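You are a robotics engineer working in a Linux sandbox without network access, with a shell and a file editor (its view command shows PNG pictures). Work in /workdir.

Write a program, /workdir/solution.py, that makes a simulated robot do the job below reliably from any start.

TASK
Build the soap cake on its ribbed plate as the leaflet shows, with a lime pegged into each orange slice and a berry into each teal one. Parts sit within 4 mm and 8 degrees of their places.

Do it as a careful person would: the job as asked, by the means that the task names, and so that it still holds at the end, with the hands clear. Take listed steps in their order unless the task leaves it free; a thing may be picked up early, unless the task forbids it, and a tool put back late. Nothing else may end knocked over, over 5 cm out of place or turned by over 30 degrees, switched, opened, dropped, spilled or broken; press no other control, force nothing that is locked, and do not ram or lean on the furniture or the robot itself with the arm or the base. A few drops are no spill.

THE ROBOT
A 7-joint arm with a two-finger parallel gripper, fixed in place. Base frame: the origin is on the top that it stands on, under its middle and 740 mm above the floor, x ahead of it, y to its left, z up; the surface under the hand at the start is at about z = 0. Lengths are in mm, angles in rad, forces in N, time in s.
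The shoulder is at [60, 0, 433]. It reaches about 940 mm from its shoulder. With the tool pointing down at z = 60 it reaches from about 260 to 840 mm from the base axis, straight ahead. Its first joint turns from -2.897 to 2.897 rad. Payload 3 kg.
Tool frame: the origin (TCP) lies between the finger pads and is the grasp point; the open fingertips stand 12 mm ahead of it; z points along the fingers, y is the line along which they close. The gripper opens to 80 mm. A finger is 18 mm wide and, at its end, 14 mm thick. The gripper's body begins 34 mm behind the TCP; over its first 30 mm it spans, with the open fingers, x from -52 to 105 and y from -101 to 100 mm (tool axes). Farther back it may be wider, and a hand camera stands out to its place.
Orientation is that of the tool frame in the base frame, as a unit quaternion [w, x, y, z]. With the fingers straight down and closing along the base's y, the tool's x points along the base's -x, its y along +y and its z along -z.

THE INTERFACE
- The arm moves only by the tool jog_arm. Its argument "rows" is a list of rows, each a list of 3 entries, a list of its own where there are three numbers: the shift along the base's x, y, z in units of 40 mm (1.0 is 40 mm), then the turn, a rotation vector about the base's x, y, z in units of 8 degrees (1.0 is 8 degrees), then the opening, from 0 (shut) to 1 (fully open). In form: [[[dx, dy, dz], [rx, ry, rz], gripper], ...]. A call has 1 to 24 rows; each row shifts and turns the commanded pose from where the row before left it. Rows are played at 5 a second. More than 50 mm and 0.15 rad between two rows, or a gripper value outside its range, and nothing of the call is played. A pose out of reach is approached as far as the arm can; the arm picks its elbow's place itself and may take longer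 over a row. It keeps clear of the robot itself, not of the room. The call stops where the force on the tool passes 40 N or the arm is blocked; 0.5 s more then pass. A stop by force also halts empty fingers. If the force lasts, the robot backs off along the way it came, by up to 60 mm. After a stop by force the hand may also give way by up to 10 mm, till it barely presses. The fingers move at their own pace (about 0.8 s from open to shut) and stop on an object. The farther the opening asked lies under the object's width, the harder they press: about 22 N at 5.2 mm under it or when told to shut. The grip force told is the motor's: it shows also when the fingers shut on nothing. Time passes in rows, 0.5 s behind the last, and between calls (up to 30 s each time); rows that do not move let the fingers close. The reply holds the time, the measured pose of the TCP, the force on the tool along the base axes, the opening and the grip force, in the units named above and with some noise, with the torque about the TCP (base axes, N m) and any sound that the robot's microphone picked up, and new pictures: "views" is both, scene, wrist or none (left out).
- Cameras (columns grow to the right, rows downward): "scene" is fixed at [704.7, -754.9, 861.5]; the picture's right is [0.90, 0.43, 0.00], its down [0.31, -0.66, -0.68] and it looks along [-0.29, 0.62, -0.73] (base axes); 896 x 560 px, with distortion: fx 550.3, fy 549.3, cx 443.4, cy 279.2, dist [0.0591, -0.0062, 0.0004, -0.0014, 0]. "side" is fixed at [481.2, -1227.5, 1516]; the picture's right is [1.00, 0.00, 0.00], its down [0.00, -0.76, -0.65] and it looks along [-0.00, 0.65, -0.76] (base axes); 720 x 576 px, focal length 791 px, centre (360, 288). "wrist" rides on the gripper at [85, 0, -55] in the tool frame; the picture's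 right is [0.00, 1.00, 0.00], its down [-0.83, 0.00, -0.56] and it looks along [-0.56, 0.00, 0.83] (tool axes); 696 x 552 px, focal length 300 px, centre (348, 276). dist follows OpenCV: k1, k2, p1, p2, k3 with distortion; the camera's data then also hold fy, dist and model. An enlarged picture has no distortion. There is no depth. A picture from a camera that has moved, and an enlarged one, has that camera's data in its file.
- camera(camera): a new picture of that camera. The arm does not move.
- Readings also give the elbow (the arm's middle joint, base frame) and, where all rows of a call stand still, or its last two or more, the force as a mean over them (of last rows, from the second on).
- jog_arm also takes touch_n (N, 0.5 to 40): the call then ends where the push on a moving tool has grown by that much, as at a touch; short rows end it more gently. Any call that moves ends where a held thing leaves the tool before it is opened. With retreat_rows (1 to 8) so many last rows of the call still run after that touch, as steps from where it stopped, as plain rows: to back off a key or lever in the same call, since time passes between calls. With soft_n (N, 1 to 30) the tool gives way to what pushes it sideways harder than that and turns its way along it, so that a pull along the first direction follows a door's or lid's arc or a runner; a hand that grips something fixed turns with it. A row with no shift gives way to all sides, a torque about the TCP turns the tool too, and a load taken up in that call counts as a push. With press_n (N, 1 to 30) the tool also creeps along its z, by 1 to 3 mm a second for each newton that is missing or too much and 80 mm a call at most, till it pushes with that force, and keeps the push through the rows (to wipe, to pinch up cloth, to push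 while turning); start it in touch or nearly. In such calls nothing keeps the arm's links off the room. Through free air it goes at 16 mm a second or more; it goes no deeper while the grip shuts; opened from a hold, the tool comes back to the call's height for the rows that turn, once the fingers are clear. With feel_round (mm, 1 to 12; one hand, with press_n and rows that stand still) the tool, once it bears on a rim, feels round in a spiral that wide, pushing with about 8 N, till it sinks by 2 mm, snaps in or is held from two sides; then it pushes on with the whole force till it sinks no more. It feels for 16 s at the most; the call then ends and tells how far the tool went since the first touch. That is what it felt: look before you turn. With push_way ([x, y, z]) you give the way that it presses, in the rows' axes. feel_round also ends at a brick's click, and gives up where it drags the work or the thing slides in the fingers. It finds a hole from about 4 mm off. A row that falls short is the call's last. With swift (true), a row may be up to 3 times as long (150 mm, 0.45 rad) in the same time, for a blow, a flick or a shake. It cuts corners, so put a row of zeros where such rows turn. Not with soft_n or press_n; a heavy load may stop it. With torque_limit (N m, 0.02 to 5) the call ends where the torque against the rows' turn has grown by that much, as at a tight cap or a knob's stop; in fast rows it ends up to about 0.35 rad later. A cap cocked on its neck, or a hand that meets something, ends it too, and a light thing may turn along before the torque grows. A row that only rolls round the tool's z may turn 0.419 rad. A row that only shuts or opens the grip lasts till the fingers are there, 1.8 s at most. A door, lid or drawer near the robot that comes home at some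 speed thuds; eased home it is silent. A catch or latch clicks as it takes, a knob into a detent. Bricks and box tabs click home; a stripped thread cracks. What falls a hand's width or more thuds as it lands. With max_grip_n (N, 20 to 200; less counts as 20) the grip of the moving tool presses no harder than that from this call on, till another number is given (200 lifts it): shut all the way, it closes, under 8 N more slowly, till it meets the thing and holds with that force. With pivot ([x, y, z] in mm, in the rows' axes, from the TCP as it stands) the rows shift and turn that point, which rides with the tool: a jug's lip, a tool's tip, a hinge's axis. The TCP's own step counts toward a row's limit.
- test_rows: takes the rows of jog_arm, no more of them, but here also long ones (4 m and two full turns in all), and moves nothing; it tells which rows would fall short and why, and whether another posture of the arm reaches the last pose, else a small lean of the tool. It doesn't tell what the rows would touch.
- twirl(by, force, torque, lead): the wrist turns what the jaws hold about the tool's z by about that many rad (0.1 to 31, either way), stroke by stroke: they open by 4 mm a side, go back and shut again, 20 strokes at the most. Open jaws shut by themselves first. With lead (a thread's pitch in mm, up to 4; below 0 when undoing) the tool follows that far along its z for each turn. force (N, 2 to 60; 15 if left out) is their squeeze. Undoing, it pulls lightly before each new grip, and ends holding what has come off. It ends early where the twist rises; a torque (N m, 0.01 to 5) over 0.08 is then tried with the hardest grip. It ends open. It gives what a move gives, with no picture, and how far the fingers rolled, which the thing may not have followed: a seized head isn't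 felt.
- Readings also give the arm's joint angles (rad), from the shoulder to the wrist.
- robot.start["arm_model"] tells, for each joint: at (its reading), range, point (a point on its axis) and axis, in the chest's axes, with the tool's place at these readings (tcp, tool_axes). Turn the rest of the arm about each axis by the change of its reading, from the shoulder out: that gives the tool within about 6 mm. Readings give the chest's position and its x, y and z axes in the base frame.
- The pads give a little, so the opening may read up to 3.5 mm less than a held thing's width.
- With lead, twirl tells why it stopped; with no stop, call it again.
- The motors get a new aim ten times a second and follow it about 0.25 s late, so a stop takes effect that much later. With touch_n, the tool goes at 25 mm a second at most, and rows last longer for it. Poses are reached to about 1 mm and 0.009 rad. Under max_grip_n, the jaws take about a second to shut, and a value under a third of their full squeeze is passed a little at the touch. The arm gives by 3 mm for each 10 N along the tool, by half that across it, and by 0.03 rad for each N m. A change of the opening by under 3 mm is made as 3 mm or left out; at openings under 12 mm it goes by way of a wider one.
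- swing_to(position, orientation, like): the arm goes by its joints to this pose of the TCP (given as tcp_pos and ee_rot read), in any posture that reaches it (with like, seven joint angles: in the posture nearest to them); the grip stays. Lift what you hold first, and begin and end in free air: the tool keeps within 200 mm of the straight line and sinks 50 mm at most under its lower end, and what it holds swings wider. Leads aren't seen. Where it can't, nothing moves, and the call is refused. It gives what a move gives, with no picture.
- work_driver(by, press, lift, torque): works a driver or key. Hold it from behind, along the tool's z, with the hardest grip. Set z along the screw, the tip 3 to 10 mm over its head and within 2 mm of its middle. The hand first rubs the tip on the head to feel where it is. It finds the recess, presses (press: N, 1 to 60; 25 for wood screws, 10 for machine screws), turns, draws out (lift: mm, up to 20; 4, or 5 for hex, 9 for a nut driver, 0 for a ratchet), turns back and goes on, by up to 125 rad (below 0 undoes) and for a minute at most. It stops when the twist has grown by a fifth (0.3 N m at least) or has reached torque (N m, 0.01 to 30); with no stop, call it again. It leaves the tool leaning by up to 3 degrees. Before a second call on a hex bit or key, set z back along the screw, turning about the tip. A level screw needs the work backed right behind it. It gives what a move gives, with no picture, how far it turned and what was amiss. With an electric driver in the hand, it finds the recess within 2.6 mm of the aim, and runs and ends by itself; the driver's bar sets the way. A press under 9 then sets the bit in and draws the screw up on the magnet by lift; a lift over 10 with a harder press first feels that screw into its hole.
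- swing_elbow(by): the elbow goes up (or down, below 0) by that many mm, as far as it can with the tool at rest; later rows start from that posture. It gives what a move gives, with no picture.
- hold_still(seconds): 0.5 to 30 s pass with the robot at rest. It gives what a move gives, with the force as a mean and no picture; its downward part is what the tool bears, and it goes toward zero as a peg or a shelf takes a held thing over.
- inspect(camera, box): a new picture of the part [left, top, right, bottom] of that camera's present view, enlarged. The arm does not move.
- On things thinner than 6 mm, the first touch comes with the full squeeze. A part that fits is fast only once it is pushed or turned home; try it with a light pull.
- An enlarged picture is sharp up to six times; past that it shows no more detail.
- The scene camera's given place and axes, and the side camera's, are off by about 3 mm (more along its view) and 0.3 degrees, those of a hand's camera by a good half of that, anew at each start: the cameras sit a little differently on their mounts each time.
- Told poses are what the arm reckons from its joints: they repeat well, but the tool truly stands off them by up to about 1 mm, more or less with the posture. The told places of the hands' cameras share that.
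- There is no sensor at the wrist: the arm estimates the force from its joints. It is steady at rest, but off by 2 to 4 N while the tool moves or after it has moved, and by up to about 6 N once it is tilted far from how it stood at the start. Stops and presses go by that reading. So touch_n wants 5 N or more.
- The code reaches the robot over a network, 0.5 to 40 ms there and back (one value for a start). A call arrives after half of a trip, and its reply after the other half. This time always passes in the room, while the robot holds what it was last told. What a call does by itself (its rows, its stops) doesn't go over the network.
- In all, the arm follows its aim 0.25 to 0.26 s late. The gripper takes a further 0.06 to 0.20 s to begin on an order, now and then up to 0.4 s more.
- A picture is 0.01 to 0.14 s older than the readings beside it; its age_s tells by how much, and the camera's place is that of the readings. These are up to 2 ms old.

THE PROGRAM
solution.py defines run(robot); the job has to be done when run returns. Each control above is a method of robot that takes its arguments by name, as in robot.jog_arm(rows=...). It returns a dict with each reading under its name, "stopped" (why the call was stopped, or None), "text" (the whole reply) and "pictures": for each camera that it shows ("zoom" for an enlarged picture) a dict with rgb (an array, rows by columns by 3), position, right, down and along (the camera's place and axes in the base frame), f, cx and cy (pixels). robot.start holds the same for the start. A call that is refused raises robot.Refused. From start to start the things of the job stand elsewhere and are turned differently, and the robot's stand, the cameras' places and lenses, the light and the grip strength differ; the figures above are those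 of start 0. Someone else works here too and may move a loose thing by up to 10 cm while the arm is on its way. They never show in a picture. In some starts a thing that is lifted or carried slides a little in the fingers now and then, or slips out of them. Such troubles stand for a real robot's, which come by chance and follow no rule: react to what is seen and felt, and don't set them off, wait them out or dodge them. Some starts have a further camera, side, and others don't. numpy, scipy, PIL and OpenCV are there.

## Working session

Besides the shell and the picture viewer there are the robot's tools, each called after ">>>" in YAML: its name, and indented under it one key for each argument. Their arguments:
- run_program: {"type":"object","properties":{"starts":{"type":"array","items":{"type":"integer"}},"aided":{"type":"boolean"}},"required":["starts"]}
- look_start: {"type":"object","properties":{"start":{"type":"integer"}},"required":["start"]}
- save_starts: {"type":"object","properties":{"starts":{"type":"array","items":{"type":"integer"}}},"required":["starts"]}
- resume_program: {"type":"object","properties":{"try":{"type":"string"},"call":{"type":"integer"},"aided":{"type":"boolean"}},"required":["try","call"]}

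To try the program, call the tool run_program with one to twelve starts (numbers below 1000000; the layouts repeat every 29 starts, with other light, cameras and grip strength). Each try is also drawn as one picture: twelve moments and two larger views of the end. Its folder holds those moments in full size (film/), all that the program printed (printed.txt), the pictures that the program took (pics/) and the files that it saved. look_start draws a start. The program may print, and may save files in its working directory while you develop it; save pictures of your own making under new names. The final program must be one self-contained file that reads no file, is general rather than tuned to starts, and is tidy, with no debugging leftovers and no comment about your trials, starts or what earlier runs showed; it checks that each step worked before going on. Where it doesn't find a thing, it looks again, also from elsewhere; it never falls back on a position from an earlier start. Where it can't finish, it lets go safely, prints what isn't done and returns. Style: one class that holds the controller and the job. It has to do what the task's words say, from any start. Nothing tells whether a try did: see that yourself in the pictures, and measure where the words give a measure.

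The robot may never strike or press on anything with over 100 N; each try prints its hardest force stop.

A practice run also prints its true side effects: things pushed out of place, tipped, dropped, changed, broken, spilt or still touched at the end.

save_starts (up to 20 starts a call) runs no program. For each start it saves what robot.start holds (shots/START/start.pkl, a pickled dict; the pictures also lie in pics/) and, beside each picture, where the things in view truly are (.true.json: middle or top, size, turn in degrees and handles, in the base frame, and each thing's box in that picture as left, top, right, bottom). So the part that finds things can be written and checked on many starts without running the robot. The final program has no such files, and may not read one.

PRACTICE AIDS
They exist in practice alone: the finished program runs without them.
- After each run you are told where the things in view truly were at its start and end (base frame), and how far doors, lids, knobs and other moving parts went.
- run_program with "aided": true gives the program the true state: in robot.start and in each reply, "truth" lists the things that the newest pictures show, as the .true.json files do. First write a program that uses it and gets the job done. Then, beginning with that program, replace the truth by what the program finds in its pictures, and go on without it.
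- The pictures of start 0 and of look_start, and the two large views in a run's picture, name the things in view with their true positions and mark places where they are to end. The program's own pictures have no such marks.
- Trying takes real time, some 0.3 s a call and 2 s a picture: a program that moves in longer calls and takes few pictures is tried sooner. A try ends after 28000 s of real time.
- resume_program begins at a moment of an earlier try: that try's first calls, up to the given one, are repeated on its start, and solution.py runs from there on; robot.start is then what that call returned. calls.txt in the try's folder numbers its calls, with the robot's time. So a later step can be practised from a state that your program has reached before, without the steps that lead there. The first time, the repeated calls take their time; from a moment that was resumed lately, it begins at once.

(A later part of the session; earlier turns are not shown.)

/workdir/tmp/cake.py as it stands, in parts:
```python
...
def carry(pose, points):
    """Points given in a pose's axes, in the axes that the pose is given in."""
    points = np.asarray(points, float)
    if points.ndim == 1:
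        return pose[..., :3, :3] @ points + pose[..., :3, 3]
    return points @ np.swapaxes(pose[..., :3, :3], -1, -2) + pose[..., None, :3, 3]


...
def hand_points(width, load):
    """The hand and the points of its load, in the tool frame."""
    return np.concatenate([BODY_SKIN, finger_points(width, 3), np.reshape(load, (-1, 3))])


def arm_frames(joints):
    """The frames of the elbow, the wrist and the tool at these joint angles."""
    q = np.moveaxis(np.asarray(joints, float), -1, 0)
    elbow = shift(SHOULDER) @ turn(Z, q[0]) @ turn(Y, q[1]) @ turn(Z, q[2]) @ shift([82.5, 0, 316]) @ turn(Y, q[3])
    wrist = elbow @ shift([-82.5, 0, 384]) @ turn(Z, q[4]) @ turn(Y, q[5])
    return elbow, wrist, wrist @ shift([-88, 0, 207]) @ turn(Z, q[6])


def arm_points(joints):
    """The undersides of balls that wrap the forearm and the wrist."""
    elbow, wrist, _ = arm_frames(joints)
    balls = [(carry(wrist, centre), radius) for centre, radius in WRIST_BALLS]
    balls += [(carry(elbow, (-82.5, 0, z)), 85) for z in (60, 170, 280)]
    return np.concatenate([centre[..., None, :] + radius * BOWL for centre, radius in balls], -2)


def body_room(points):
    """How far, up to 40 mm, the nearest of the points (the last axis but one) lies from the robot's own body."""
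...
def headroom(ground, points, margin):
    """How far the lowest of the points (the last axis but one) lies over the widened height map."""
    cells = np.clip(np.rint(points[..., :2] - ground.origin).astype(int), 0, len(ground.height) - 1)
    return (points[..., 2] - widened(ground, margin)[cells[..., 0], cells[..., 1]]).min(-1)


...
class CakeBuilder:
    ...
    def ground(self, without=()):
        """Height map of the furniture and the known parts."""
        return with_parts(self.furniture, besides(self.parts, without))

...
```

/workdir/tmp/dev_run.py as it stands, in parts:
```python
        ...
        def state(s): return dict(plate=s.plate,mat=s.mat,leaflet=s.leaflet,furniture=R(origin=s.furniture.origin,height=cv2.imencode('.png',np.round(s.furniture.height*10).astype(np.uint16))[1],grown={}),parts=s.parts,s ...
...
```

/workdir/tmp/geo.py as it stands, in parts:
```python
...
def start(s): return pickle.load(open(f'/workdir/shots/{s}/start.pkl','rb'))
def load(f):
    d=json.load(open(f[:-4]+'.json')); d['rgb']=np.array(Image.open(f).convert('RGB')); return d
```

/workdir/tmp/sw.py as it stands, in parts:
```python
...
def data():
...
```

```bash
cd /workdir; cat > tmp/sw2.py <<'E'
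from sw import *
L=[[np.array(json.loads(x)) for x in re.findall(r'\[.*?\]',l)] for l in open('/workdir/runs/031_start180/swings.txt')]
b=state('031',180,108); g=b.ground()
for i,(a,k,r) in enumerate(L):
    if np.abs(a-[-0.42,0.66,0.16,2.8,-1.22,0.38,1.32]).max()<.15:
        print(i,a,k,r)
        J=np.linspace(a,k,9); T=arm_frames(J)[2]
        print('  tcp z',T[:,2,3].round(),'hand',headroom(g,carry(T,hand_points(30,[])),2).round(),'body',body_room(carry(T,hand_points(30,[]))).round(),'arm',headroom(g,arm_points(J),2).min(), T[0,:3,3],T[-1,:3,3],arm_frames(r)[2][:3,3])
A,R=data()
print('accepted start range',A[:,0].min(0),A[:,0].max(0)); print('like',A[:,1].min(0),A[:,1].max(0)); print('result',A[:,2].min(0),A[:,2].max(0))
s=pickle.load(open(glob.glob('/workdir/shots/*/start.pkl')[0],'rb')); m=s['arm_model']; print([j['range'] for j in m['joints']] if 'joints' in m else m)
E
cd tmp; python sw2.py | sed 's/\. / /g; s/\.\]/]/g; s/  */ /g' | cut -c1-600
```

```text
113 [-0.42 0.66 0.16 2.8 -1.22 0.38 1.32] [-0.12 0.17 0.28 2.1 -0.1 0.87 0.8 ] [-0.48 0.61 0.22 2.73 -1.02 0.41 1.1 ]
 tcp z [ 31 37 55 84 122 167 220 278 342] hand [ -5 -11 -26 -4 44 122 184 253 320] body [ 7 40 40 40 40 40 40 40 40] arm 76.84435970780092 [215.23 -0.47 31.22] [624.54 84.73 341.82] [277.15 -17.15 37.18]
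114 [-0.36 0.65 0.12 2.81 -1.16 0.35 1.28] [-0.19 0.43 0.17 2.33 -0.83 0.59 1.01] [-0.35 0.62 0.14 2.75 -1.1 0.4 1.24]
 tcp z [ 33 33 37 46 58 75 96 120 147] hand [ -4 -12 -11 -26 -26 -12 10 46 97] body [ 8 40 40 40 40 40 40 40 40] arm 71.01581218412369 [216.09 -0.23 32.55] [543.79 -30.16 146.81] [260.66 -12.47 33.52]
115 [-0.34 0.64 0.11 2.82 -1.14 0.35 1.27] [ 0.03 0.1 0.16 2.18 -0.28 0.68 0.54] [-0.36 0.58 0.15 2.74 -1 0.38 1.09]
 tcp z [ 34 41 61 91 130 178 234 296 363] hand [ -3 -6 -9 5 45 111 187 261 320] body [ 8 40 40 40 40 40 40 40 40] arm 80.47701569165528 [215.51 -0.44 33.72] [635.1 92.11 363.47] [281.25 -14.4 40.59]
116 [-0.28 0.63 0.08 2.82 -1.08 0.33 1.23] [-0.21 0.43 0.13 2.31 -0.81 0.53 0.93] [-0.28 0.6 0.09 2.76 -1.05 0.36 1.2 ]
 tcp z [ 35 35 39 48 61 78 99 124 152] hand [ -2 -10 -8 -21 -20 -4 19 59 122] body [10 40 40 40 40 40 40 40 40] arm 74.45797313285897 [217.04 -0.24 34.74] [558.64 -52.92 151.87] [264.87 -13.91 35.1 ]
accepted start range [-2.6 -0.91 -2.4 0.61 -2.87 -0.58 -3.65] [2.83 1.67 2.6 3.03 2.88 2.12 2.08]
like [-2.61 -0.91 -2.19 0.61 -2.36 -0.57 -3.59] [2.58 1.64 2.67 2.99 2.21 2.14 2.07]
result [-2.6 -0.91 -2.18 0.61 -2.37 -0.58 -3.61] [2.55 1.64 2.6 2.99 2.27 2.12 2.08]
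{'at': [0.22288, -0.26564, 0.03211, 2.56267, 0.01065, 0.84352, 0.24417], 'range': [[-2.86234, 2.86234], [-1.72788, 1.72788], [-2.86234, 2.86234], [0.10472, 3.03687], [-2.86234, 2.86234], [-0.57596, 3.12414], [-3.64774, 2.07694]], 'point': [[60.0, 0.0, 0.0], [60.0, 0.0, 0.0], [-20.9, -18.3, 304.9], [56.1, 1.8, 326.6], [387.4, 86.1, 133.2], [387.4, 86.1, 133.2], [472.9, 107.6, 26.3]], 'axis': [[0.0, 0.0, 1.0], [-0.2211, 0.9753, 0.0], [-0.2561, -0.058, 0.9649], [-0.2511, 0.9679, -0.0084], [0.7251, 0.1823, -0.6641], [-0.2443, 0.9697, -0.0005], [0.001, -0.0003, -1.0]], 'slides': [False, False, Fals
```

```bash
cd /workdir; cat src/1_base.py
```

```text
"""Builds the soap cake: slices round the plate, the core in the middle, limes, berries and cream pegged on top.

The hand camera finds every part by fitting its known shape to coloured outlines. Grasps and moves are
planned against a height map of the table. Lengths are in mm, angles in rad, poses are 4 x 4 matrices.
"""
from contextlib import suppress
from itertools import chain
from types import SimpleNamespace as Record

import cv2
import numpy as np
from scipy.optimize import least_squares
from scipy.spatial import ConvexHull
from scipy.spatial.transform import Rotation

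X, Y, Z = np.eye(3)
DEG = np.pi / 180


# ---------------------------------------------------------------- geometry

def shift(vector):
    """Pose (or stack of poses) that only moves."""
    vector = np.asarray(vector, float)
    result = np.tile(np.eye(4), vector.shape[:-1] + (1, 1))
    result[..., :3, 3] = vector
    return result


def turn(axis, angle=1.0):
    """Pose (or stack of poses) that only turns."""
    vector = np.asarray(angle, float)[..., None] * axis
    result = np.tile(np.eye(4), vector.shape[:-1] + (1, 1))
    result[..., :3, :3] = Rotation.from_rotvec(vector.reshape(-1, 3)).as_matrix().reshape(vector.shape + (3,))
    return result


def frame(x, y, z, origin):
    result = shift(origin)
    u, _, v = np.linalg.svd(np.array([x, y, z], float).T)
    result[:3, :3] = u @ v
    return result


def carry(pose, points):
    """Points given in a pose's axes, in the axes that the pose is given in."""
    points = np.asarray(points, float)
    if points.ndim == 1:
        return pose[..., :3, :3] @ points + pose[..., :3, 3]
    return points @ np.swapaxes(pose[..., :3, :3], -1, -2) + pose[..., None, :3, 3]


def turn_between(start, end):
    return Rotation.from_matrix(end[:3, :3] @ start[:3, :3].T).as_rotvec()


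def tilt(pose):
    return np.arccos(np.clip(pose[..., 2, 2], -1, 1))


def length(vector):
    return np.linalg.norm(vector, axis=-1)


def unit(vector):
    return vector / (length(vector)[..., None] + 1e-12)


def steps(count):
    return np.arange(count) * 2 * np.pi / count


def ring(radius, z, count):
    return np.c_[radius * np.cos(steps(count)), radius * np.sin(steps(count)), np.full(count, z)]


def lathe(profile, count=24):
    return np.concatenate([ring(radius, z, count) for radius, z in profile])


def lattice(*axes):
    return np.stack(np.meshgrid(*axes, indexing="ij"), -1).reshape(-1, len(axes)).astype(float)


def skin(box, spacing):
    """Points on the faces of a box, given as its ranges along x, y and z."""
    points = lattice(*[np.linspace(low, high, int(np.ceil((high - low) / spacing)) + 1) for low, high in box])
    return points[(np.isclose(points, points.min(0)) | np.isclose(points, points.max(0))).any(1)]


# ---------------------------------------------------------------- the things

MAT_SIZE, MAT_TOP = (836, 330), 9.0
BOARD_SIZE, BOARD_TOP = (210, 162), 25.0
PLATE_FLOOR, RIB_TOP = 25.0, 27.7
SLICE_HEIGHT, SLICE_RADIUS, SLICE_HOLE = 40.0, 56.0, 2.6
CORE_HEIGHT, CORE_RADIUS = 57.7, 27.15
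PEG_LENGTH, HOLE_RADIUS = 12.0, 3.7
RECIPE = ("orange", "teal", "core", "lime", "berry", "cream")
SLICES, TOPPINGS, ROUND = ("orange", "teal"), ("lime", "berry", "cream"), ("core", "berry", "cream")


def slice_shape():
    angles = np.linspace(-1, 1, 9) * np.arcsin(29.5 / 80.5)
    rim = np.r_[[[-26.4, -10.05], [-26.4, 10.05]], np.c_[80.5 * np.cos(angles) - 54.25, 80.5 * np.sin(angles)]]
    return [np.concatenate([np.c_[rim, np.full(len(rim), z)] for z in (0.2, SLICE_HEIGHT - 0.2)])]


def lime_shape():
    a = np.linspace(0, np.pi, 21)
    faces = [np.c_[side * (0.1 + 6.35 * np.sin(a) ** 1.16), 23.05 * np.cos(a), 12.6 + height * np.sin(a)]
             for side, height in ((-1, 19.05), (0, 19.65), (1, 19.05))]
    return [np.concatenate(faces), lathe([(7.2, 12.4), (7.2, 14.3)], 16), peg_shape(2.75)]


def peg_shape(radius):
    return lathe([(radius - 0.8, 0.1), (radius, 1.3), (radius, 13)], 12)


# A shape is a list of convex pieces. Its origin is under its middle; a slice's x points to its wide end.
SHAPES = {
    "orange": slice_shape(),
    "teal": slice_shape(),
    "core": [lathe([(CORE_RADIUS, 0.2), (CORE_RADIUS, CORE_HEIGHT - 0.2)], 48)],
    "lime": lime_shape(),
    "berry": [lathe([(4.7, 11.6), (7.4, 13.1), (9.6, 15.6), (9.9, 19.6), (9.9, 24.1), (9.2, 28.1), (5.5, 33.1)]),
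              peg_shape(2.5)],
    "cream": [lathe([(13.3, 12), (15.3, 14), (16.5, 17), (16.4, 21), (12.7, 29), (0.5, 43)]), peg_shape(2.7)],
    "plate": [lathe([(93.8, 27.1), (93.8, 29.3)], 64)],
}
CORNERS = {kind: np.concatenate(pieces) for kind, pieces in SHAPES.items()}
MIDDLE = {kind: (points.min(0) + points.max(0)) / 2 for kind, points in CORNERS.items()}
REACH = {kind: length(CORNERS[kind] - MIDDLE[kind]).max() for kind in SHAPES}
HOLES = {"orange": (SLICE_HOLE, 0, SLICE_HEIGHT), "teal": (SLICE_HOLE, 0, SLICE_HEIGHT), "core": (0, 0, CORE_HEIGHT)}
# The ways in which a kind can rest on a flat top, upright first.
SLICE_RESTS = [np.eye(4), turn(Y, 90 * DEG), turn(Y, -90 * DEG), turn(X, 90 * DEG) @ turn(Z, 22.5 * DEG)]
RESTS = {
    "orange": SLICE_RESTS,
    "teal": SLICE_RESTS,
    "core": [np.eye(4), turn(Y, 90 * DEG)],
    "lime": [np.eye(4), turn(Y, 94 * DEG) @ turn(Z, 4 * DEG), turn(Y, 125 * DEG), turn(Y, np.pi)],
    "berry": [np.eye(4), turn(Y, 65 * DEG), turn(Y, 90 * DEG), turn(Y, np.pi)],
    "cream": [np.eye(4), turn(Y, 48 * DEG), turn(Y, 128 * DEG)],
}
# Hue from and to (degrees), saturation from and to, least brightness; after white balance.
COLOURS = {
    "orange": (24, 42, 0.57, 1.1, 0.12),
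    "teal": (158, 186, 0.36, 1.1, 0.07),
    "core": (325, 372, 0.17, 0.46, 0.2),
    "lime": (88, 148, 0.27, 1.1, 0.1),
    "berry": (335, 370, 0.47, 1.1, 0.08),
    "cream": (15, 75, 0.08, 0.34, 0.15),
    "wood": (24, 44, 0.24, 0.57, 0.2),
    "plate": (0, 360, -1, 0.15, 0.5),
}


def middle(kind, pose):
    return carry(pose, MIDDLE[kind])


def turned_in_place(kind, pose, vector):
    return shift(middle(kind, pose)) @ turn(vector) @ shift(-middle(kind, pose)) @ pose


def besides(things, others):
    return [thing for thing in things if all(thing is not other for other in others)]


def distance_between(kind, one, other):
    """The farthest that any point of a part moves from one pose to the other."""
    return length(carry(one, CORNERS[kind]) - carry(other, CORNERS[kind])).max()


# ---------------------------------------------------------------- the robot

SHOULDER = np.array([60.0, 0, 433])
# The joints' ranges, cut down so that the arm does not lean far back, fold right up or flip its wrist.
LIMITS = np.array([[-2.862, 2.862], [-0.95, 1.727], [-2.862, 2.862], [0.105, 3.0],
                   [-2.25, 2.25], [-0.575, 3.124], [-3.647, 2.076]])
# The robot stands on a slab that overhangs its foot. Its column is given by heights and the radii kept free there.
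STAND = np.array([(-197, 148), (-128, 215), (65, 98)])
COLUMN = ((65, 98, 170, 260), (55, 92, 82, 93))
BODY_GAP, FINGER_BODY_GAP = 4.4, 11
PAD_MIDDLE, PAD_REACH = 3.5 * Z, (6.7, 9.8)
# Boxes in the tool frame; a finger's y counts from its pad's face.
FINGER_BOXES = (((-9, 9), (0, 14), (-5, 12)), ((-10, 10), (3, 20), (-13, -5)), ((-10.5, 10.5), (7, 26), (-34, -13)))
BODY_BOXES = (((-19, 19), (-102, 102), (-50, -34)), ((-27, 27), (-102, 102), (-105, -50)),
              ((-52, -20), (-16, 16), (-82, -45)), ((-42, 42), (-88, 105), (-160, -105)))
# The camera and its stalk: middle, pitch and half sizes.
CAMERA_BOXES = (((92.3, 0, -65.8), -34 * DEG, (13, 13, 12)), ((57, 0, -84), -20 * DEG, (29, 6, 6)))
WRIST_BALLS = (((0, 0, 0), 62), ((0, 75, 0), 55), ((0, -75, 0), 55),
               ((-88, 0, -42), 56), ((-88, 0, 0), 58), ((-88, 0, 50), 50))
FINGER_SKIN = np.concatenate([skin(box, 4.5) for box in FINGER_BOXES])
BODY_SKIN = np.concatenate([skin(box, 14) for box in BODY_BOXES]
                           + [carry(shift(centre) @ turn(Y, pitch), skin(np.outer(half, (-1, 1)), 13))
                              for centre, pitch, half in CAMERA_BOXES])
BOWL = lathe([(np.cos(a), -np.sin(a)) for a in np.arange(0, 91, 15) * DEG], 20)


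def finger_points(opening, stride=1):
    one = FINGER_SKIN[::stride] + Y * np.asarray(opening)[..., None, None] / 2
    return np.concatenate([one, one * [1, -1, 1]], -2)


def upright_axes(tool):
    """Axes with z up and y along the line on which the fingers close."""
    return frame(np.cross(tool[:3, 1], Z), tool[:3, 1], Z, (0, 0, 0))


def hand_points(width, load):
    """The hand and the points of its load, in the tool frame."""
    return np.concatenate([BODY_SKIN, finger_points(width, 3), np.reshape(load, (-1, 3))])


def arm_frames(joints):
    """The frames of the elbow, the wrist and the tool at these joint angles."""
    q = np.moveaxis(np.asarray(joints, float), -1, 0)
    elbow = shift(SHOULDER) @ turn(Z, q[0]) @ turn(Y, q[1]) @ turn(Z, q[2]) @ shift([82.5, 0, 316]) @ turn(Y, q[3])
    wrist = elbow @ shift([-82.5, 0, 384]) @ turn(Z, q[4]) @ turn(Y, q[5])
    return elbow, wrist, wrist @ shift([-88, 0, 207]) @ turn(Z, q[6])


def arm_points(joints):
    """The undersides of balls that wrap the forearm and the wrist."""
    elbow, wrist, _ = arm_frames(joints)
    balls = [(carry(wrist, centre), radius) for centre, radius in WRIST_BALLS]
    balls += [(carry(elbow, (-82.5, 0, z)), 85) for z in (60, 170, 280)]
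    return np.concatenate([centre[..., None, :] + radius * BOWL for centre, radius in balls], -2)


def body_room(points):
    """How far, up to 40 mm, the nearest of the points (the last axis but one) lies from the robot's own body."""
    room, near = np.full(points.shape[:-1], 40.0), points[..., 0] < STAND[0, 1] + 45
    points = points[near]
    column = np.hypot(length(points[:, :2] - SHOULDER[:2]), np.maximum(points[:, 2] - SHOULDER[2], 0))
    room[near] = np.minimum(column - np.interp(points[:, 2], *COLUMN), length(points - np.clip(points, *STAND.T)))
    return np.minimum(room.min(-1), 40)


def hand_body_room(tools, opening, stride=1):
    """How much farther the hand stays from the robot's own body than it has to."""
    return np.minimum(body_room(carry(tools, finger_points(opening, stride))) - FINGER_BODY_GAP,
                      body_room(carry(tools, BODY_SKIN[::2 * stride - 1])) - BODY_GAP)


def postures(tool):
    """Joint angles that reach a tool pose, for many settings of the last joint."""
    q7 = np.linspace(LIMITS[6, 0], LIMITS[6, 1], 300)
    wrist = tool @ turn(Z, -q7) @ shift([88, 0, -207])
    span = np.einsum("nji,nj->ni", wrist[:, :3, :3], wrist[:, :3, 3] - SHOULDER)
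    upper, lower = np.hypot(82.5, 316), np.hypot(82.5, 384)
    bend = ((span ** 2).sum(1) - upper ** 2 - lower ** 2) / (2 * upper * lower)
    q4 = np.arccos(np.clip(bend, -1, 1)) + np.arctan2(82.5, 316) + np.arctan2(82.5, 384)
    across, along = 82.5 * np.cos(q4) - 316 * np.sin(q4) - 82.5, 82.5 * np.sin(q4) + 316 * np.cos(q4) + 384
    sine = -span[:, 1] / across
    valid = (np.abs(bend) < 0.9995) & (np.abs(sine) < 1)
    if not valid.any():
        return np.empty((0, 7))
    q5 = np.arcsin(sine[valid])
    q5, twice = np.r_[q5, np.copysign(np.pi, q5) - q5], np.tile(np.flatnonzero(valid), 2)
    q7, wrist, span, q4, across, along = (a[twice] for a in (q7, wrist, span, q4, across, along))
    q6 = np.arctan2(across * np.cos(q5), along) - np.arctan2(span[:, 0], span[:, 2])
    q6 = (q6 + 1.8) % (2 * np.pi) - 1.8
    top = wrist @ turn(Y, -q6) @ turn(Z, -q5) @ turn(Y, -q4)
    found = np.concatenate([np.c_[np.arctan2(side * top[:, 1, 2], side * top[:, 0, 2]), side * tilt(top),
                                  np.arctan2(side * top[:, 2, 1], -side * top[:, 2, 0]), q4, q5, q6, q7]
                            for side in (1, -1)])
    return found[((found > LIMITS[:, 0] + 0.04) & (found < LIMITS[:, 1] - 0.04)).all(1)]


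def awkwardness(joints):
    """Low for postures with the elbow up, the wrist straight and every joint away from its limits."""
    room = np.minimum(joints - LIMITS[:, 0], LIMITS[:, 1] - joints)
    return (0.5 * joints[..., 2] ** 2 + 0.15 * joints[..., 4] ** 2 + 20 * (np.maximum(0, 0.3 - room) ** 2).sum(-1)
            + 8 * np.maximum(0, 0.9 - joints[..., 3]) ** 2 + 4 * np.maximum(0, np.abs(joints[..., 4]) - 1.35))
```

```bash
cd /workdir; cat src/3_plan.py
```

```text
def blank_ground(centre, level):
    """A flat height map, a cell to the mm."""
    return Record(origin=np.round(centre[:2]) - 750, height=np.full((1500, 1500), level, np.float32), grown={})


def with_parts(ground, parts):
    """A copy of a height map with these parts on it."""
    ground = Record(origin=ground.origin, height=ground.height.copy(), grown={})
    for part in parts:
        for piece in SHAPES[part.kind]:
            paint(ground, carry(part.pose, piece))
    return ground


def slab(size, top):
    return lattice((-size[0] / 2, size[0] / 2), (-size[1] / 2, size[1] / 2), (0, top))


def leaflet_pieces(views):
    """The leaflet's plane (positive in front), and pieces that wrap it and bar the wall behind it."""
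    points = find_leaflet(views)
    if len(points) < 25:
        raise RuntimeError("the leaflet is not to be seen")
    centre = points.mean(0)
    normal = np.linalg.svd(points - centre, full_matrices=False)[2][2]
    normal = normal * np.sign(normal[2])
    across, front = unit(np.cross(Z, normal)), unit(normal * [1, 1, 0])
    slope = normal[2] / (normal @ front)
    foot = frame(front, across, Z, centre * [1, 1, 0] + front * slope * centre[2])
    low, high = np.percentile((points - centre) @ across, (0.5, 99.5))
    offsets, contrast = np.arange(high - LEAFLET_HALF + 15, low + LEAFLET_HALF - 15), 0
    for view in views:
        for side in (1, -1):
            edge = lattice([0], offsets + side * LEAFLET_HALF, np.arange(20, 220, 5))
            edge[:, 0] = -slope * edge[:, 2]
            inner, outer = (project(view, carry(foot, edge + Y * side * step))[0] for step in (-4, 4))
            pixels = np.array([inner, outer])
            shown = (in_picture(view, pixels) * sample(uncovered(view), pixels)).min(0)
            contrast -= (np.clip(np.diff(sample(brightness(view), pixels), axis=0)[0], -0.2, 0.2) * shown)
    foot = foot @ shift(Y * offsets[contrast.reshape(len(offsets), -1).sum(1).argmax()] if len(offsets) else 0 * Y)
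    back = -slope * LEAFLET_TOP
    sheet = [[x, y, z] for x, z in ((3, 0), (back + 3, LEAFLET_TOP), (back - 30, LEAFLET_TOP), (back - 30, 0))
             for y in (-LEAFLET_HALF - 6, LEAFLET_HALF + 6)]
    wall = lattice((back - 260, back - 48), (-900, 900), (0, 900))
    return np.r_[normal, -normal @ centre], [carry(foot, sheet), carry(foot, wall)]


def in_sight(ground, place, eye):
    """Whether nothing but the thing at a place stands between it and an eye."""
    ray = place + np.arange(45, 250, 3)[:, None] * unit(eye - place)
    return min(headroom(ground, ray, 1), body_room(ray)) > 8


def worth_a_view(spot, eye, ground):
    way = unit(eye - spot.place)
    return (length(eye - spot.place) < 480 and way[2] > 0.5 and len(spot.views) < 4
            and in_sight(ground, spot.place, eye)
            and all(way @ unit(view.camera[:3, 3] - spot.place) < np.cos(14 * DEG) for view in spot.views))


def well_seen(spot):
    ways = np.array([unit(view.camera[:3, 3] - spot.place) for view in spot.views])
    return len(ways) > 2 and (ways @ ways.T).min() < np.cos(30 * DEG)


# ---------------------------------------------------------------- planning

GRIP_FORCE = 25
LEAFLET_HALF, LEAFLET_TOP = 210, 275
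TRAVEL_FLOOR, TRAVEL_GAP, TRAVEL_MARGIN = 75.0, 14.0, 12
FINGER_GAP, HOVER, TABLE_DROP, PEG_DROP = 1.0, 48.0, 3.0, 9.0
# By how much a part may lean when it is let go: lying on the mat, and with its peg in a hole.
TABLE_GIVE, PEG_GIVE = 21 * DEG, 15 * DEG
# The cake keeps the hand from what lies this near to its middle.
CAKE_SHADOW = 170
# The slants at which the hand may come down, each for the last stretch and for the way over it; plumb first.
SLANTS, LAST_STRETCH = ((0, 0), (0, 0.25), (0, 0.6), (0, 1.2), (0.85, 0.85)), 6
TOUCH_FORCE, EMPTY_WIDTH = 8, 4
MOST_IDLE_STEPS = 30
# Offsets at which a part is tried in its seat: slices and the core, then toppings.
NUDGES = ([(0, 0), (0.8, 1), (0.8, -1), (-1, 0), (2, 0), (-0.6, 1.8), (-0.6, -1.8), (1.6, 2.3), (1.6, -2.3), (0.5, 0)],
          [(0, 0), (2, 0), (-2, 0), (0, 2), (0, -2), (4, 0), (-4, 0)])


def cake_slots(plate):
    """The eighteen places of the cake; a topping's place is the hole of its base."""
    slots = [Record(kind=SLICES[index % 2], base=None,
                    pose=plate @ turn(Z, angle) @ shift([SLICE_RADIUS, 0, PLATE_FLOOR]))
             for index, angle in enumerate(steps(8))]
    slots.append(Record(kind="core", base=None, pose=plate @ shift(Z * PLATE_FLOOR)))
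    topping = {"orange": "lime", "teal": "berry", "core": "cream"}
    return slots + [Record(kind=topping[base.kind], base=base,
                           pose=base.pose @ shift(HOLES[base.kind] - Z * PEG_LENGTH) @ turn(Z, np.pi / 2))
                    for base in slots]


def best_posture(ground, tool, near, stickiness=0.03):
    """An easy posture for a tool pose, like a given one, that keeps the arm off the height map; or None."""
    options = postures(tool)
    order = np.argsort(awkwardness(options) + stickiness * ((options - near) ** 2).sum(1))
    if len(options):
        options = options[order[np.unique((np.linspace(0, 1, 30) ** 1.5 * (len(order) - 1)).astype(int))]]
        arm = arm_points(options)
        clear = (headroom(ground, arm, TRAVEL_MARGIN) > 8) & (body_room(arm) > BODY_GAP)
        if clear.any():
            return options[clear.argmax()]
    return None


def way_is_clear(ground, way, points):
    """Whether swings through postures keep hand, load and arm over the height map; the ends may be a little tight."""
    joints = np.concatenate([np.linspace(a, b, int(np.abs(b - a).max() / 0.03) + 7) for a, b in zip(way, way[1:])])
    points, arm = carry(arm_frames(joints)[2], points), arm_points(joints)
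    room = np.min([headroom(ground, points, TRAVEL_MARGIN), headroom(ground, arm, TRAVEL_MARGIN) + 10,
                   body_room(points) - BODY_GAP, body_room(arm) - BODY_GAP], 0)
    return (room > np.minimum(np.clip(room[-1] - 2, -2, 4), room[0] - 2 + 0.5 * np.arange(len(room)))).all()


def clear_way(ground, start, goal, points):
    """A list of postures that leads clear from one to another, straight or by way of others; or None."""
    def raised(joints, z):
        tool = arm_frames(joints)[2]
        lifted = best_posture(ground, shift(Z * max(z - tool[2, 3], 0)) @ tool, joints, 3.0)
        return joints if lifted is None else lifted

    def homed(joints):
        place = arm_frames(joints)[2][:3, 3] - SHOULDER
        return np.array([np.arctan2(place[1], place[0]), -0.2, 0, 2.4, 0, 0.94, joints[6]])

    def candidates():
        yield [goal]
        for z in (200, 300, 400):
            ends = [raised(start, z), raised(goal, z)]
            yield from ([ends[0], goal], [ends[1], goal], ends + [goal])
        yield [raised(start, 300), homed(start), homed(goal), raised(goal, 300), goal]
        chance = np.random.default_rng(0)
        for spread in np.linspace(0.1, 0.5, 200):
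            shares = np.sort(chance.random((chance.integers(1, 3), 1)), 0)
            bends = start + shares * (goal - start) + chance.normal(0, spread, (len(shares), 7))
            yield [*np.clip(bends, LIMITS[:, 0] + 0.1, LIMITS[:, 1] - 0.1), goal]

    return next((way for way in candidates() if way_is_clear(ground, [start] + way, points)), None)
```

```bash
cd /workdir; cat src/4_grasp.py
```

```text
# ---------------------------------------------------------------- planning grasps

def farthest(points, axis):
    """The spot of a shape that lies farthest out along an axis."""
    extent = points @ axis
    return points[extent > extent.max() - 0.3].mean(0)


def pinch(centre, axis, width, cost):
    """A way to pinch a part: the two spots that the pads touch, the line along which they close, and a cost."""
    axis = unit(np.array(axis))
    return centre + np.outer((-0.5, 0.5), width * axis), axis, cost


def lime_pinches():
    """By the faces, from tip to tip, or from the peg's end to the rind; a lime that lies flat is not quite level."""
    body, _, peg = SHAPES["lime"]
    faces = ((0, 29.5, 0), (9, 28, 1.5), (-9, 28, 1.5), (0, 32.5, 3), (8, 31, 4), (-8, 31, 4),
             (15, 26, 6), (-15, 26, 6), (17, 24.5, 9), (-17, 24.5, 9))
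    lines = [pinch((0, y, z), X, 12.9 - abs(y) / 18, cost) for y, z, cost in faces]
    for skew, z in lattice(np.array([12, -12, 20, -20]) * DEG, (29.5, 32)):
        lines.append(pinch((0, 0, z), carry(turn(Z, skew), X), 12.9 + 18 * abs(np.sin(skew)), 12 * abs(skew) + z - 28))
    for axis in unit(lattice((0, 0.07, -0.07), [1], (0, 0.2, -0.2, 0.4, -0.4))):
        lines.append((np.array([farthest(body, -axis), farthest(body, axis)]), axis, 1 + 6 * abs(axis[1] * axis[2])))
    for axis in unit(lattice((0, 0.1, -0.1), (0, 0.27, -0.27, 0.58, -0.58, 1, -1), [1])):
        lines.append((np.array([farthest(peg, -axis), farthest(body, axis)]), axis, 1 + 3 * axis[1] ** 2))
    return lines


def slice_pinches():
    """Top to bottom, across the wide end, from the narrow end or a flank to the far side, or corner to corner."""
    lines = [pinch((4, 0, 20), Z, 39.6, 0.3)]
    for z, extra in ((24.5, 0), (31, 0.2), (34.5, 0.5), (12, 0.6)):
        lines += [pinch((0, 0, z), X, 52.7, extra), pinch((20.7, 0, z), Y, 59, 1 + extra)]
        lines += [pinch((10.3, 4.3 * side, z), (0.382, 0.924 * side, 0), 54.5, 0.6 + extra) for side in (1, -1)]
    for side, z, angle in lattice((1, -1), (28, 36.5), (37, 40, 43.5)):
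        corners = np.array([(-26.4, -10.05 * side, z), (20.7, 29.5 * side, z)])
        lines.append((corners, carry(turn(Z, side * angle * DEG), X), 6))
    return lines


def pinches(kind):
    if kind == "lime":
        return lime_pinches()
    if kind in SLICES:
        return slice_pinches()
    heights, width = {"core": ((51.7, 29), 54.3), "berry": ((22.5,), 19.8), "cream": ((19,), 32)}[kind]
    lines = [pinch((0, 0, z), axis, width, 0) for z in heights for axis in ring(1, 0, 20)[:10]]
    if kind == "berry":
        lines += [pinch((0, 0, 22.5), axis, 21, 2.5) for rise in (0.35, 0.7) for axis in ring(1, rise, 16)]
        lines.append(pinch((0, 0, 16.5), Z, 33, 1.5))
    return lines


def grasp_table(kind, lines):
    """Grasps along lines, from every side and with various spots of the pads: the part's poses in the tool frame,
    the widths and the costs."""
    rim = lattice(np.linspace(-1, 1, 5), [0], [1]) * ((6.4, 0, 9.4) if kind == "lime" else (5, 0, 9))
    spots = np.r_[lattice((-5, 0, 5), [0], (0, 3.5, 6, 8)), lattice((-2.5, 2.5), [0], [8]), rim]
    turns = turn(Y, steps(144 if kind == "lime" else 96 if kind in SLICES else 48))[:, None] @ shift(-spots)
    holds, widths, costs = [], [], []
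    for ends, axis, cost in lines:
        ahead = unit(np.cross(np.cross(axis, X if abs(axis[2]) > 0.7 else -Z), axis))
        tools = frame(np.cross(axis, ahead), axis, ahead, ends.mean(0)) @ turns
        options = np.linalg.inv([tools, tools @ turn(Z, np.pi)]).reshape(-1, 4, 4)
        on_pads = (np.abs(carry(options, ends)[..., ::2]) < PAD_REACH).all((1, 2))
        options = options[on_pads & (carry(options, CORNERS[kind])[..., 2].min(1) > -28)]
        holds.append(options)
        widths.append(np.full(len(options), (ends[1] - ends[0]) @ axis))
        costs.append(cost + (length(carry(options, ends.mean(0)) - PAD_MIDDLE) / 7) ** 2)
    return np.concatenate(holds), np.concatenate(widths), np.concatenate(costs)


GRASPS = {kind: grasp_table(kind, pinches(kind)) for kind in RECIPE}


def squared(kind, hold, width):
    """The hold and the width once the fingers have closed: they turn a lime's faces square to the pads."""
    if kind != "lime" or abs(hold[1, 0]) < 0.8:
        return hold, width
    return turned_in_place(kind, hold, np.cross(hold[:3, 0], Y) / hold[1, 0]), min(width, 12.9)


def hand_room(ground, tools, opening, margin, stride=1):
    """How far the hand could sink before it came too near to the height map or to the robot's own body."""
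    fingers, body = carry(tools, finger_points(opening, stride)), carry(tools, BODY_SKIN[::2 * stride - 1])
    room = np.minimum(headroom(ground, fingers, margin), headroom(ground, body, margin + 5) - margin / 5)
    room -= FINGER_GAP
    return np.minimum(room, hand_body_room(tools, opening, stride))


def lean_cost(tools):
    """Grows as the hand leans, most where one finger or the camera gets low."""
    lean, slant, camera_dip = np.pi - tilt(tools), np.abs(tools[..., 2, 1]), np.maximum(-tools[..., 2, 0], 0)
    cost = (lean / (45 * DEG)) ** 2 + (slant / 0.3) ** 2 + 0.6 * camera_dip
    return np.where((lean < 82 * DEG) & (slant < 0.43), cost, np.inf)


def drop_cost(height):
    """Grows with the height over its goal at which a part is let go."""
    height = np.maximum(height, 0)
    return 0.1 * height + (height / 6) ** 2


def rough_costs(maps, tools, widths, drop):
    """Quick costs of hand poses, infinite for those that are plainly blocked or out of reach."""
    span = carry(tools, -207 * Z) - SHOULDER
    axial = (span * tools[:, :3, 2]).sum(1)
    stretch = np.hypot(axial, np.sqrt(length(span) ** 2 - axial ** 2) - 88)
    facing = (unit(span * [1, 1, 0]) * tools[:, :3, 0]).sum(1)
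    costs = lean_cost(tools) + (np.maximum(stretch - 675, 0) / 22) ** 2 + 0.05 * (1 + facing)
    costs[stretch > 716] = np.inf
    misgivings = sum(np.maximum(4 - length(carry(tools, 40 * np.eye(3)) - carry(failed, 40 * np.eye(3))).max(1) / 5, 0)
                     for failed in maps.failed)
    costs += np.where(misgivings < 7, misgivings, np.inf)
    hopeful = np.flatnonzero(np.isfinite(costs))
    for first in range(0, len(hopeful), 2000):
        batch = hopeful[first:first + 2000]
        room = hand_room(maps.low, tools[batch], np.broadcast_to(widths, costs.shape)[batch] + 6, 1, 7)
        costs[batch[room < -drop]] = np.inf
    return costs


def on_way(way, heights):
    """The shifts at given heights on a way, which is given by its shifts from the lowest up."""
    return np.stack([np.interp(heights, way[:, 2], way[:, axis]) for axis in (0, 1)] + [heights], -1)


def ways_out(maps, tool, opening, load, up, slants):
    """Clear ways from a pose to a hover over it, plumb or slanting away from the robot."""
    points = hand_points(opening, load)
    lift = max(HOVER, TRAVEL_GAP - headroom(maps.high, carry(tool, points), TRAVEL_MARGIN))
    aside, heights = unit(np.cross(tool[:3, 1], Z)), lift * np.linspace(0.1, 1, 20) ** 2
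    aside *= np.sign(aside @ (tool[:3, 3] - SHOULDER))
    for low, high in slants:
        way = np.cumsum([0 * up, LAST_STRETCH * (up + low * aside), (lift - LAST_STRETCH) * (up + high * aside)], 0)
        tools = shift(on_way(way, heights)) @ tool
        path = carry(tools, points)
        if hand_body_room(tools, opening).min() < 0 or body_room(path[5:]).min() < BODY_GAP:
            continue
        if not way[:, :2].any() or (all(headroom(maps.low, path, 2) > np.minimum(heights - 2, FINGER_GAP))
                                    and headroom(maps.high, path[-1], TRAVEL_MARGIN) > 4):
            yield way


def approach(maps, tool, width, load, drop=0, free=False):
    """How the hand comes down to a pose, or to within a drop of it: plumb or, if free to, aslant. None if it cannot."""
    # Fingers that close along a slope need a wider opening to pass a part on a plumb way.
    plumb_gap = 5 + 2 * (12 - load[:, 2].min()) * abs(tool[2, 1] / tool[2, 2])
    options = []
    for cost, margin, gap in ((0, 7, 26), (0.15, 6, 14), (0.5, 4, 10), (1.0, 2, 8), (2.0, 1, 6)):
        opening = min(width + gap, 80)
        raised = max(-hand_room(maps.low, tool, np.array([width, opening]), margin).min(), 0)
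        if raised <= drop and (free or opening - width >= plumb_gap):
            options.append((cost + drop_cost(raised), opening, raised))
    if not options:
        return None
    cost, opening, raised = min(options)
    tool = shift(Z * raised) @ tool
    joints = best_posture(maps.low, tool, maps.near)
    if joints is None:
        return None
    up = Z if opening - width >= plumb_gap else (Z - tool[2, 1] * tool[:3, 1]) / (1 - tool[2, 1] ** 2)
    for way in ways_out(maps, tool, opening, load, up, SLANTS if free else SLANTS[:1]):
        hover = best_posture(maps.high, shift(way[-1]) @ tool, joints, 3.0)
        change = np.inf if hover is None else np.abs(hover - joints).max()
        if change < 1.3:
            cost += 0.5 * awkwardness(joints) + length(way[-1, :2]) / way[-1, 2] + 8 * max(change - 0.6, 0)
            return Record(tool=tool, opening=opening, raised=raised, way=way, hover=hover, cost=cost)
    return None


def make_goals(poses, drop, give=0.0, floor=-np.inf):
    """Poses for a part, the height and the lean at which it may be let go, and the level of a top under the fingers."""
    return Record(poses=poses, drop=drop, give=give, floor=floor)


def tippings(goals):
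    """The angles by which a part may be off its goal about the pinch line when it is let go, and their costs."""
    shares = np.linspace(-1, 1, 7) if goals.give else np.zeros(1)
    return shares * goals.give, 2 * shares ** 2


def delivery_costs(holds, goals):
    """The least that it can cost to let go of a part at the goals, for each of many holds."""
    least, grasps = np.full(len(holds), np.inf), np.linalg.inv(holds)
    for angle, extra in zip(*tippings(goals)):
        tools = goals.poses[0] @ turn(holds[:, 1, :3] * angle) @ grasps
        raised = goals.floor + FINGER_GAP - tools[:, 2, 3] + np.abs(tools[:, 2, :3]) @ (9, 0, 12)
        least = np.where(raised <= goals.drop, np.minimum(least, lean_cost(tools) + drop_cost(raised) + extra), least)
    return least


def delivery_options(maps, kind, hold, width, goals):
    """The most promising poses in which a held part could be let go, each with a quick cost."""
    angles, extras = tippings(goals)
    poses = goals.poses @ turn(hold[1, :3], angles)[:, None]
    lowest = (poses[..., 2, :3] @ CORNERS[kind].T).min(-1)
    poses = (shift((lowest[len(angles) // 2] - lowest)[..., None] * Z) @ poses).reshape(-1, 4, 4)
    costs = rough_costs(maps, poses @ np.linalg.inv(hold), width, goals.drop) + np.repeat(extras, len(goals.poses))
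    return [(poses[index], costs[index]) for index in np.argsort(costs)[:24] if np.isfinite(costs[index])]


def best_delivery(maps, kind, hold, width, goals, options=None):
    """The cheapest approach that brings a held part to one of the goals, or None."""
    best = None
    for pose, cost in options or delivery_options(maps, kind, hold, width, goals):
        if best and cost > best.cost - 0.1:
            break
        option = approach(maps, pose @ np.linalg.inv(hold), width, carry(hold, CORNERS[kind]), goals.drop)
        if option and (best is None or option.cost + cost < best.cost):
            best = Record(**{**vars(option), "cost": option.cost + cost}, goal=pose)
    return best


def best_pick(maps, kind, pose, goals):
    """The cheapest approach to a part with a grasp that can also bring it to one of the goals, or None."""
    if not len(goals.poses):
        return None
    holds, widths, costs = GRASPS[kind]
    usable = np.isfinite(lean_cost(pose[:3, :3] @ np.swapaxes(holds[:, :3, :3], 1, 2)))
    holds, widths, costs = holds[usable], widths[usable], costs[usable]
    later = delivery_costs(holds, goals)
    holds, widths, costs, later = (values[np.isfinite(later)] for values in (holds, widths, costs, later))
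    tools = pose @ np.linalg.inv(holds)
    costs = costs + rough_costs(maps, tools, widths, 0)
    best, patience = None, 400
    for index in np.argsort(costs + later)[:np.isfinite(costs).sum()]:
        if patience < 0 or best and costs[index] + later[index] > best.cost - 0.3:
            break
        roomy = hand_room(maps.low, tools[index], widths[index] + 6, 1) >= 0
        options = roomy and delivery_options(maps, kind, holds[index], widths[index], goals)
        pick = options and approach(maps, tools[index], widths[index], carry(holds[index], CORNERS[kind]), free=True)
        delivery = pick and best_delivery(maps, kind, holds[index], widths[index], goals, options)
        patience -= (1 if options else 0.1) * (10 if best else 1)
        if delivery and (best is None or costs[index] + pick.cost + delivery.cost < best.cost):
            best = Record(**{**vars(pick), "cost": costs[index] + pick.cost + delivery.cost},
                          hold=holds[index], width=widths[index], goals=goals, delivery=delivery)
    return best


def free_spots(maps):
    """A few places on the mat, within easy reach, away from the cake and with the most room round them."""
    level = maps.low.height[::5, ::5]
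    places = maps.low.origin + 5 * np.moveaxis(np.indices(level.shape), 0, -1)
    flat, room = (5 * cv2.distanceTransform(mask.astype(np.uint8), cv2.DIST_L2, 5)
                  for mask in (level == MAT_TOP, level <= MAT_TOP))
    score = np.minimum(room, 130) - 0.5 * np.maximum(np.abs(length(places - SHOULDER[:2]) - 470) - 100, 0)
    score[(flat < 42) | (length(places - maps.plate[:2, 3]) < CAKE_SHADOW + 15)] = -np.inf
    spots = []
    while len(spots) < 3 and np.isfinite(score.max()):
        spots.append(np.r_[places.reshape(-1, 2)[score.argmax()], MAT_TOP])
        score[length(places - spots[-1][:2]) < 70] = -np.inf
    return np.array(spots).reshape(-1, 3)


def resting_goals(kind, rest, spots, give=0.0):
    """Goals for a part that is to rest in a given way on one of the spots, with several headings."""
    lying = rest @ shift(-MIDDLE[kind])
    lying = shift(-Z * carry(lying, CORNERS[kind])[:, 2].min()) @ lying
    poses = (shift(spots)[:, None] @ turn(Z, steps(8)) @ lying).reshape(-1, 4, 4)
    return make_goals(poses, TABLE_DROP, give)


def table_goals(maps, kind, most_tilt):
    """Goals for laying a part on the mat, the most upright first; a lying one may be let go at a lean."""
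    spots = free_spots(maps)
    for rest in RESTS[kind]:
        for roll in steps(10 if kind in ROUND and tilt(rest) > 0 else 2 if kind == "lime" else 1):
            if tilt(rest) < most_tilt:
                yield resting_goals(kind, rest @ turn(Z, roll), spots, TABLE_GIVE * (abs(rest[0, 2]) > 0.5))


def last_resort_goals(maps, kind, hold):
    """Goals for a part that hangs askew in the fingers: it is set on the mat as it is, and left to settle."""
    yield resting_goals(kind, turn(X, np.pi) @ shift(-hold[:3, 3]) @ hold, free_spots(maps), TABLE_GIVE)


def variants(kind, pose):
    """The poses in which a part looks the same as in the given one."""
    return pose @ turn(Z, steps(36 if kind in ROUND else 2 if kind == "lime" else 1))


def sits_in(part, slot):
    return (part.kind == slot.kind and length(middle(part.kind, part.pose) - middle(slot.kind, slot.pose)) < 3
            and tilt(part.pose) < 6 * DEG and (slot.base is not None or part.pose[2, 3] < slot.pose[2, 3] + 1.3)
            and (variants(slot.kind, slot.pose)[:, :3, 0] @ part.pose[:3, 0]).max() > np.cos(6 * DEG))


def is_vacant(ground, slot):
    body = SHAPES[slot.kind][0]
    inner = np.concatenate([body * [share, share, 1] for share in (0.1, 0.35, 0.6, 0.8)])
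    return headroom(ground, carry(slot.pose, inner), 0) > -6
```

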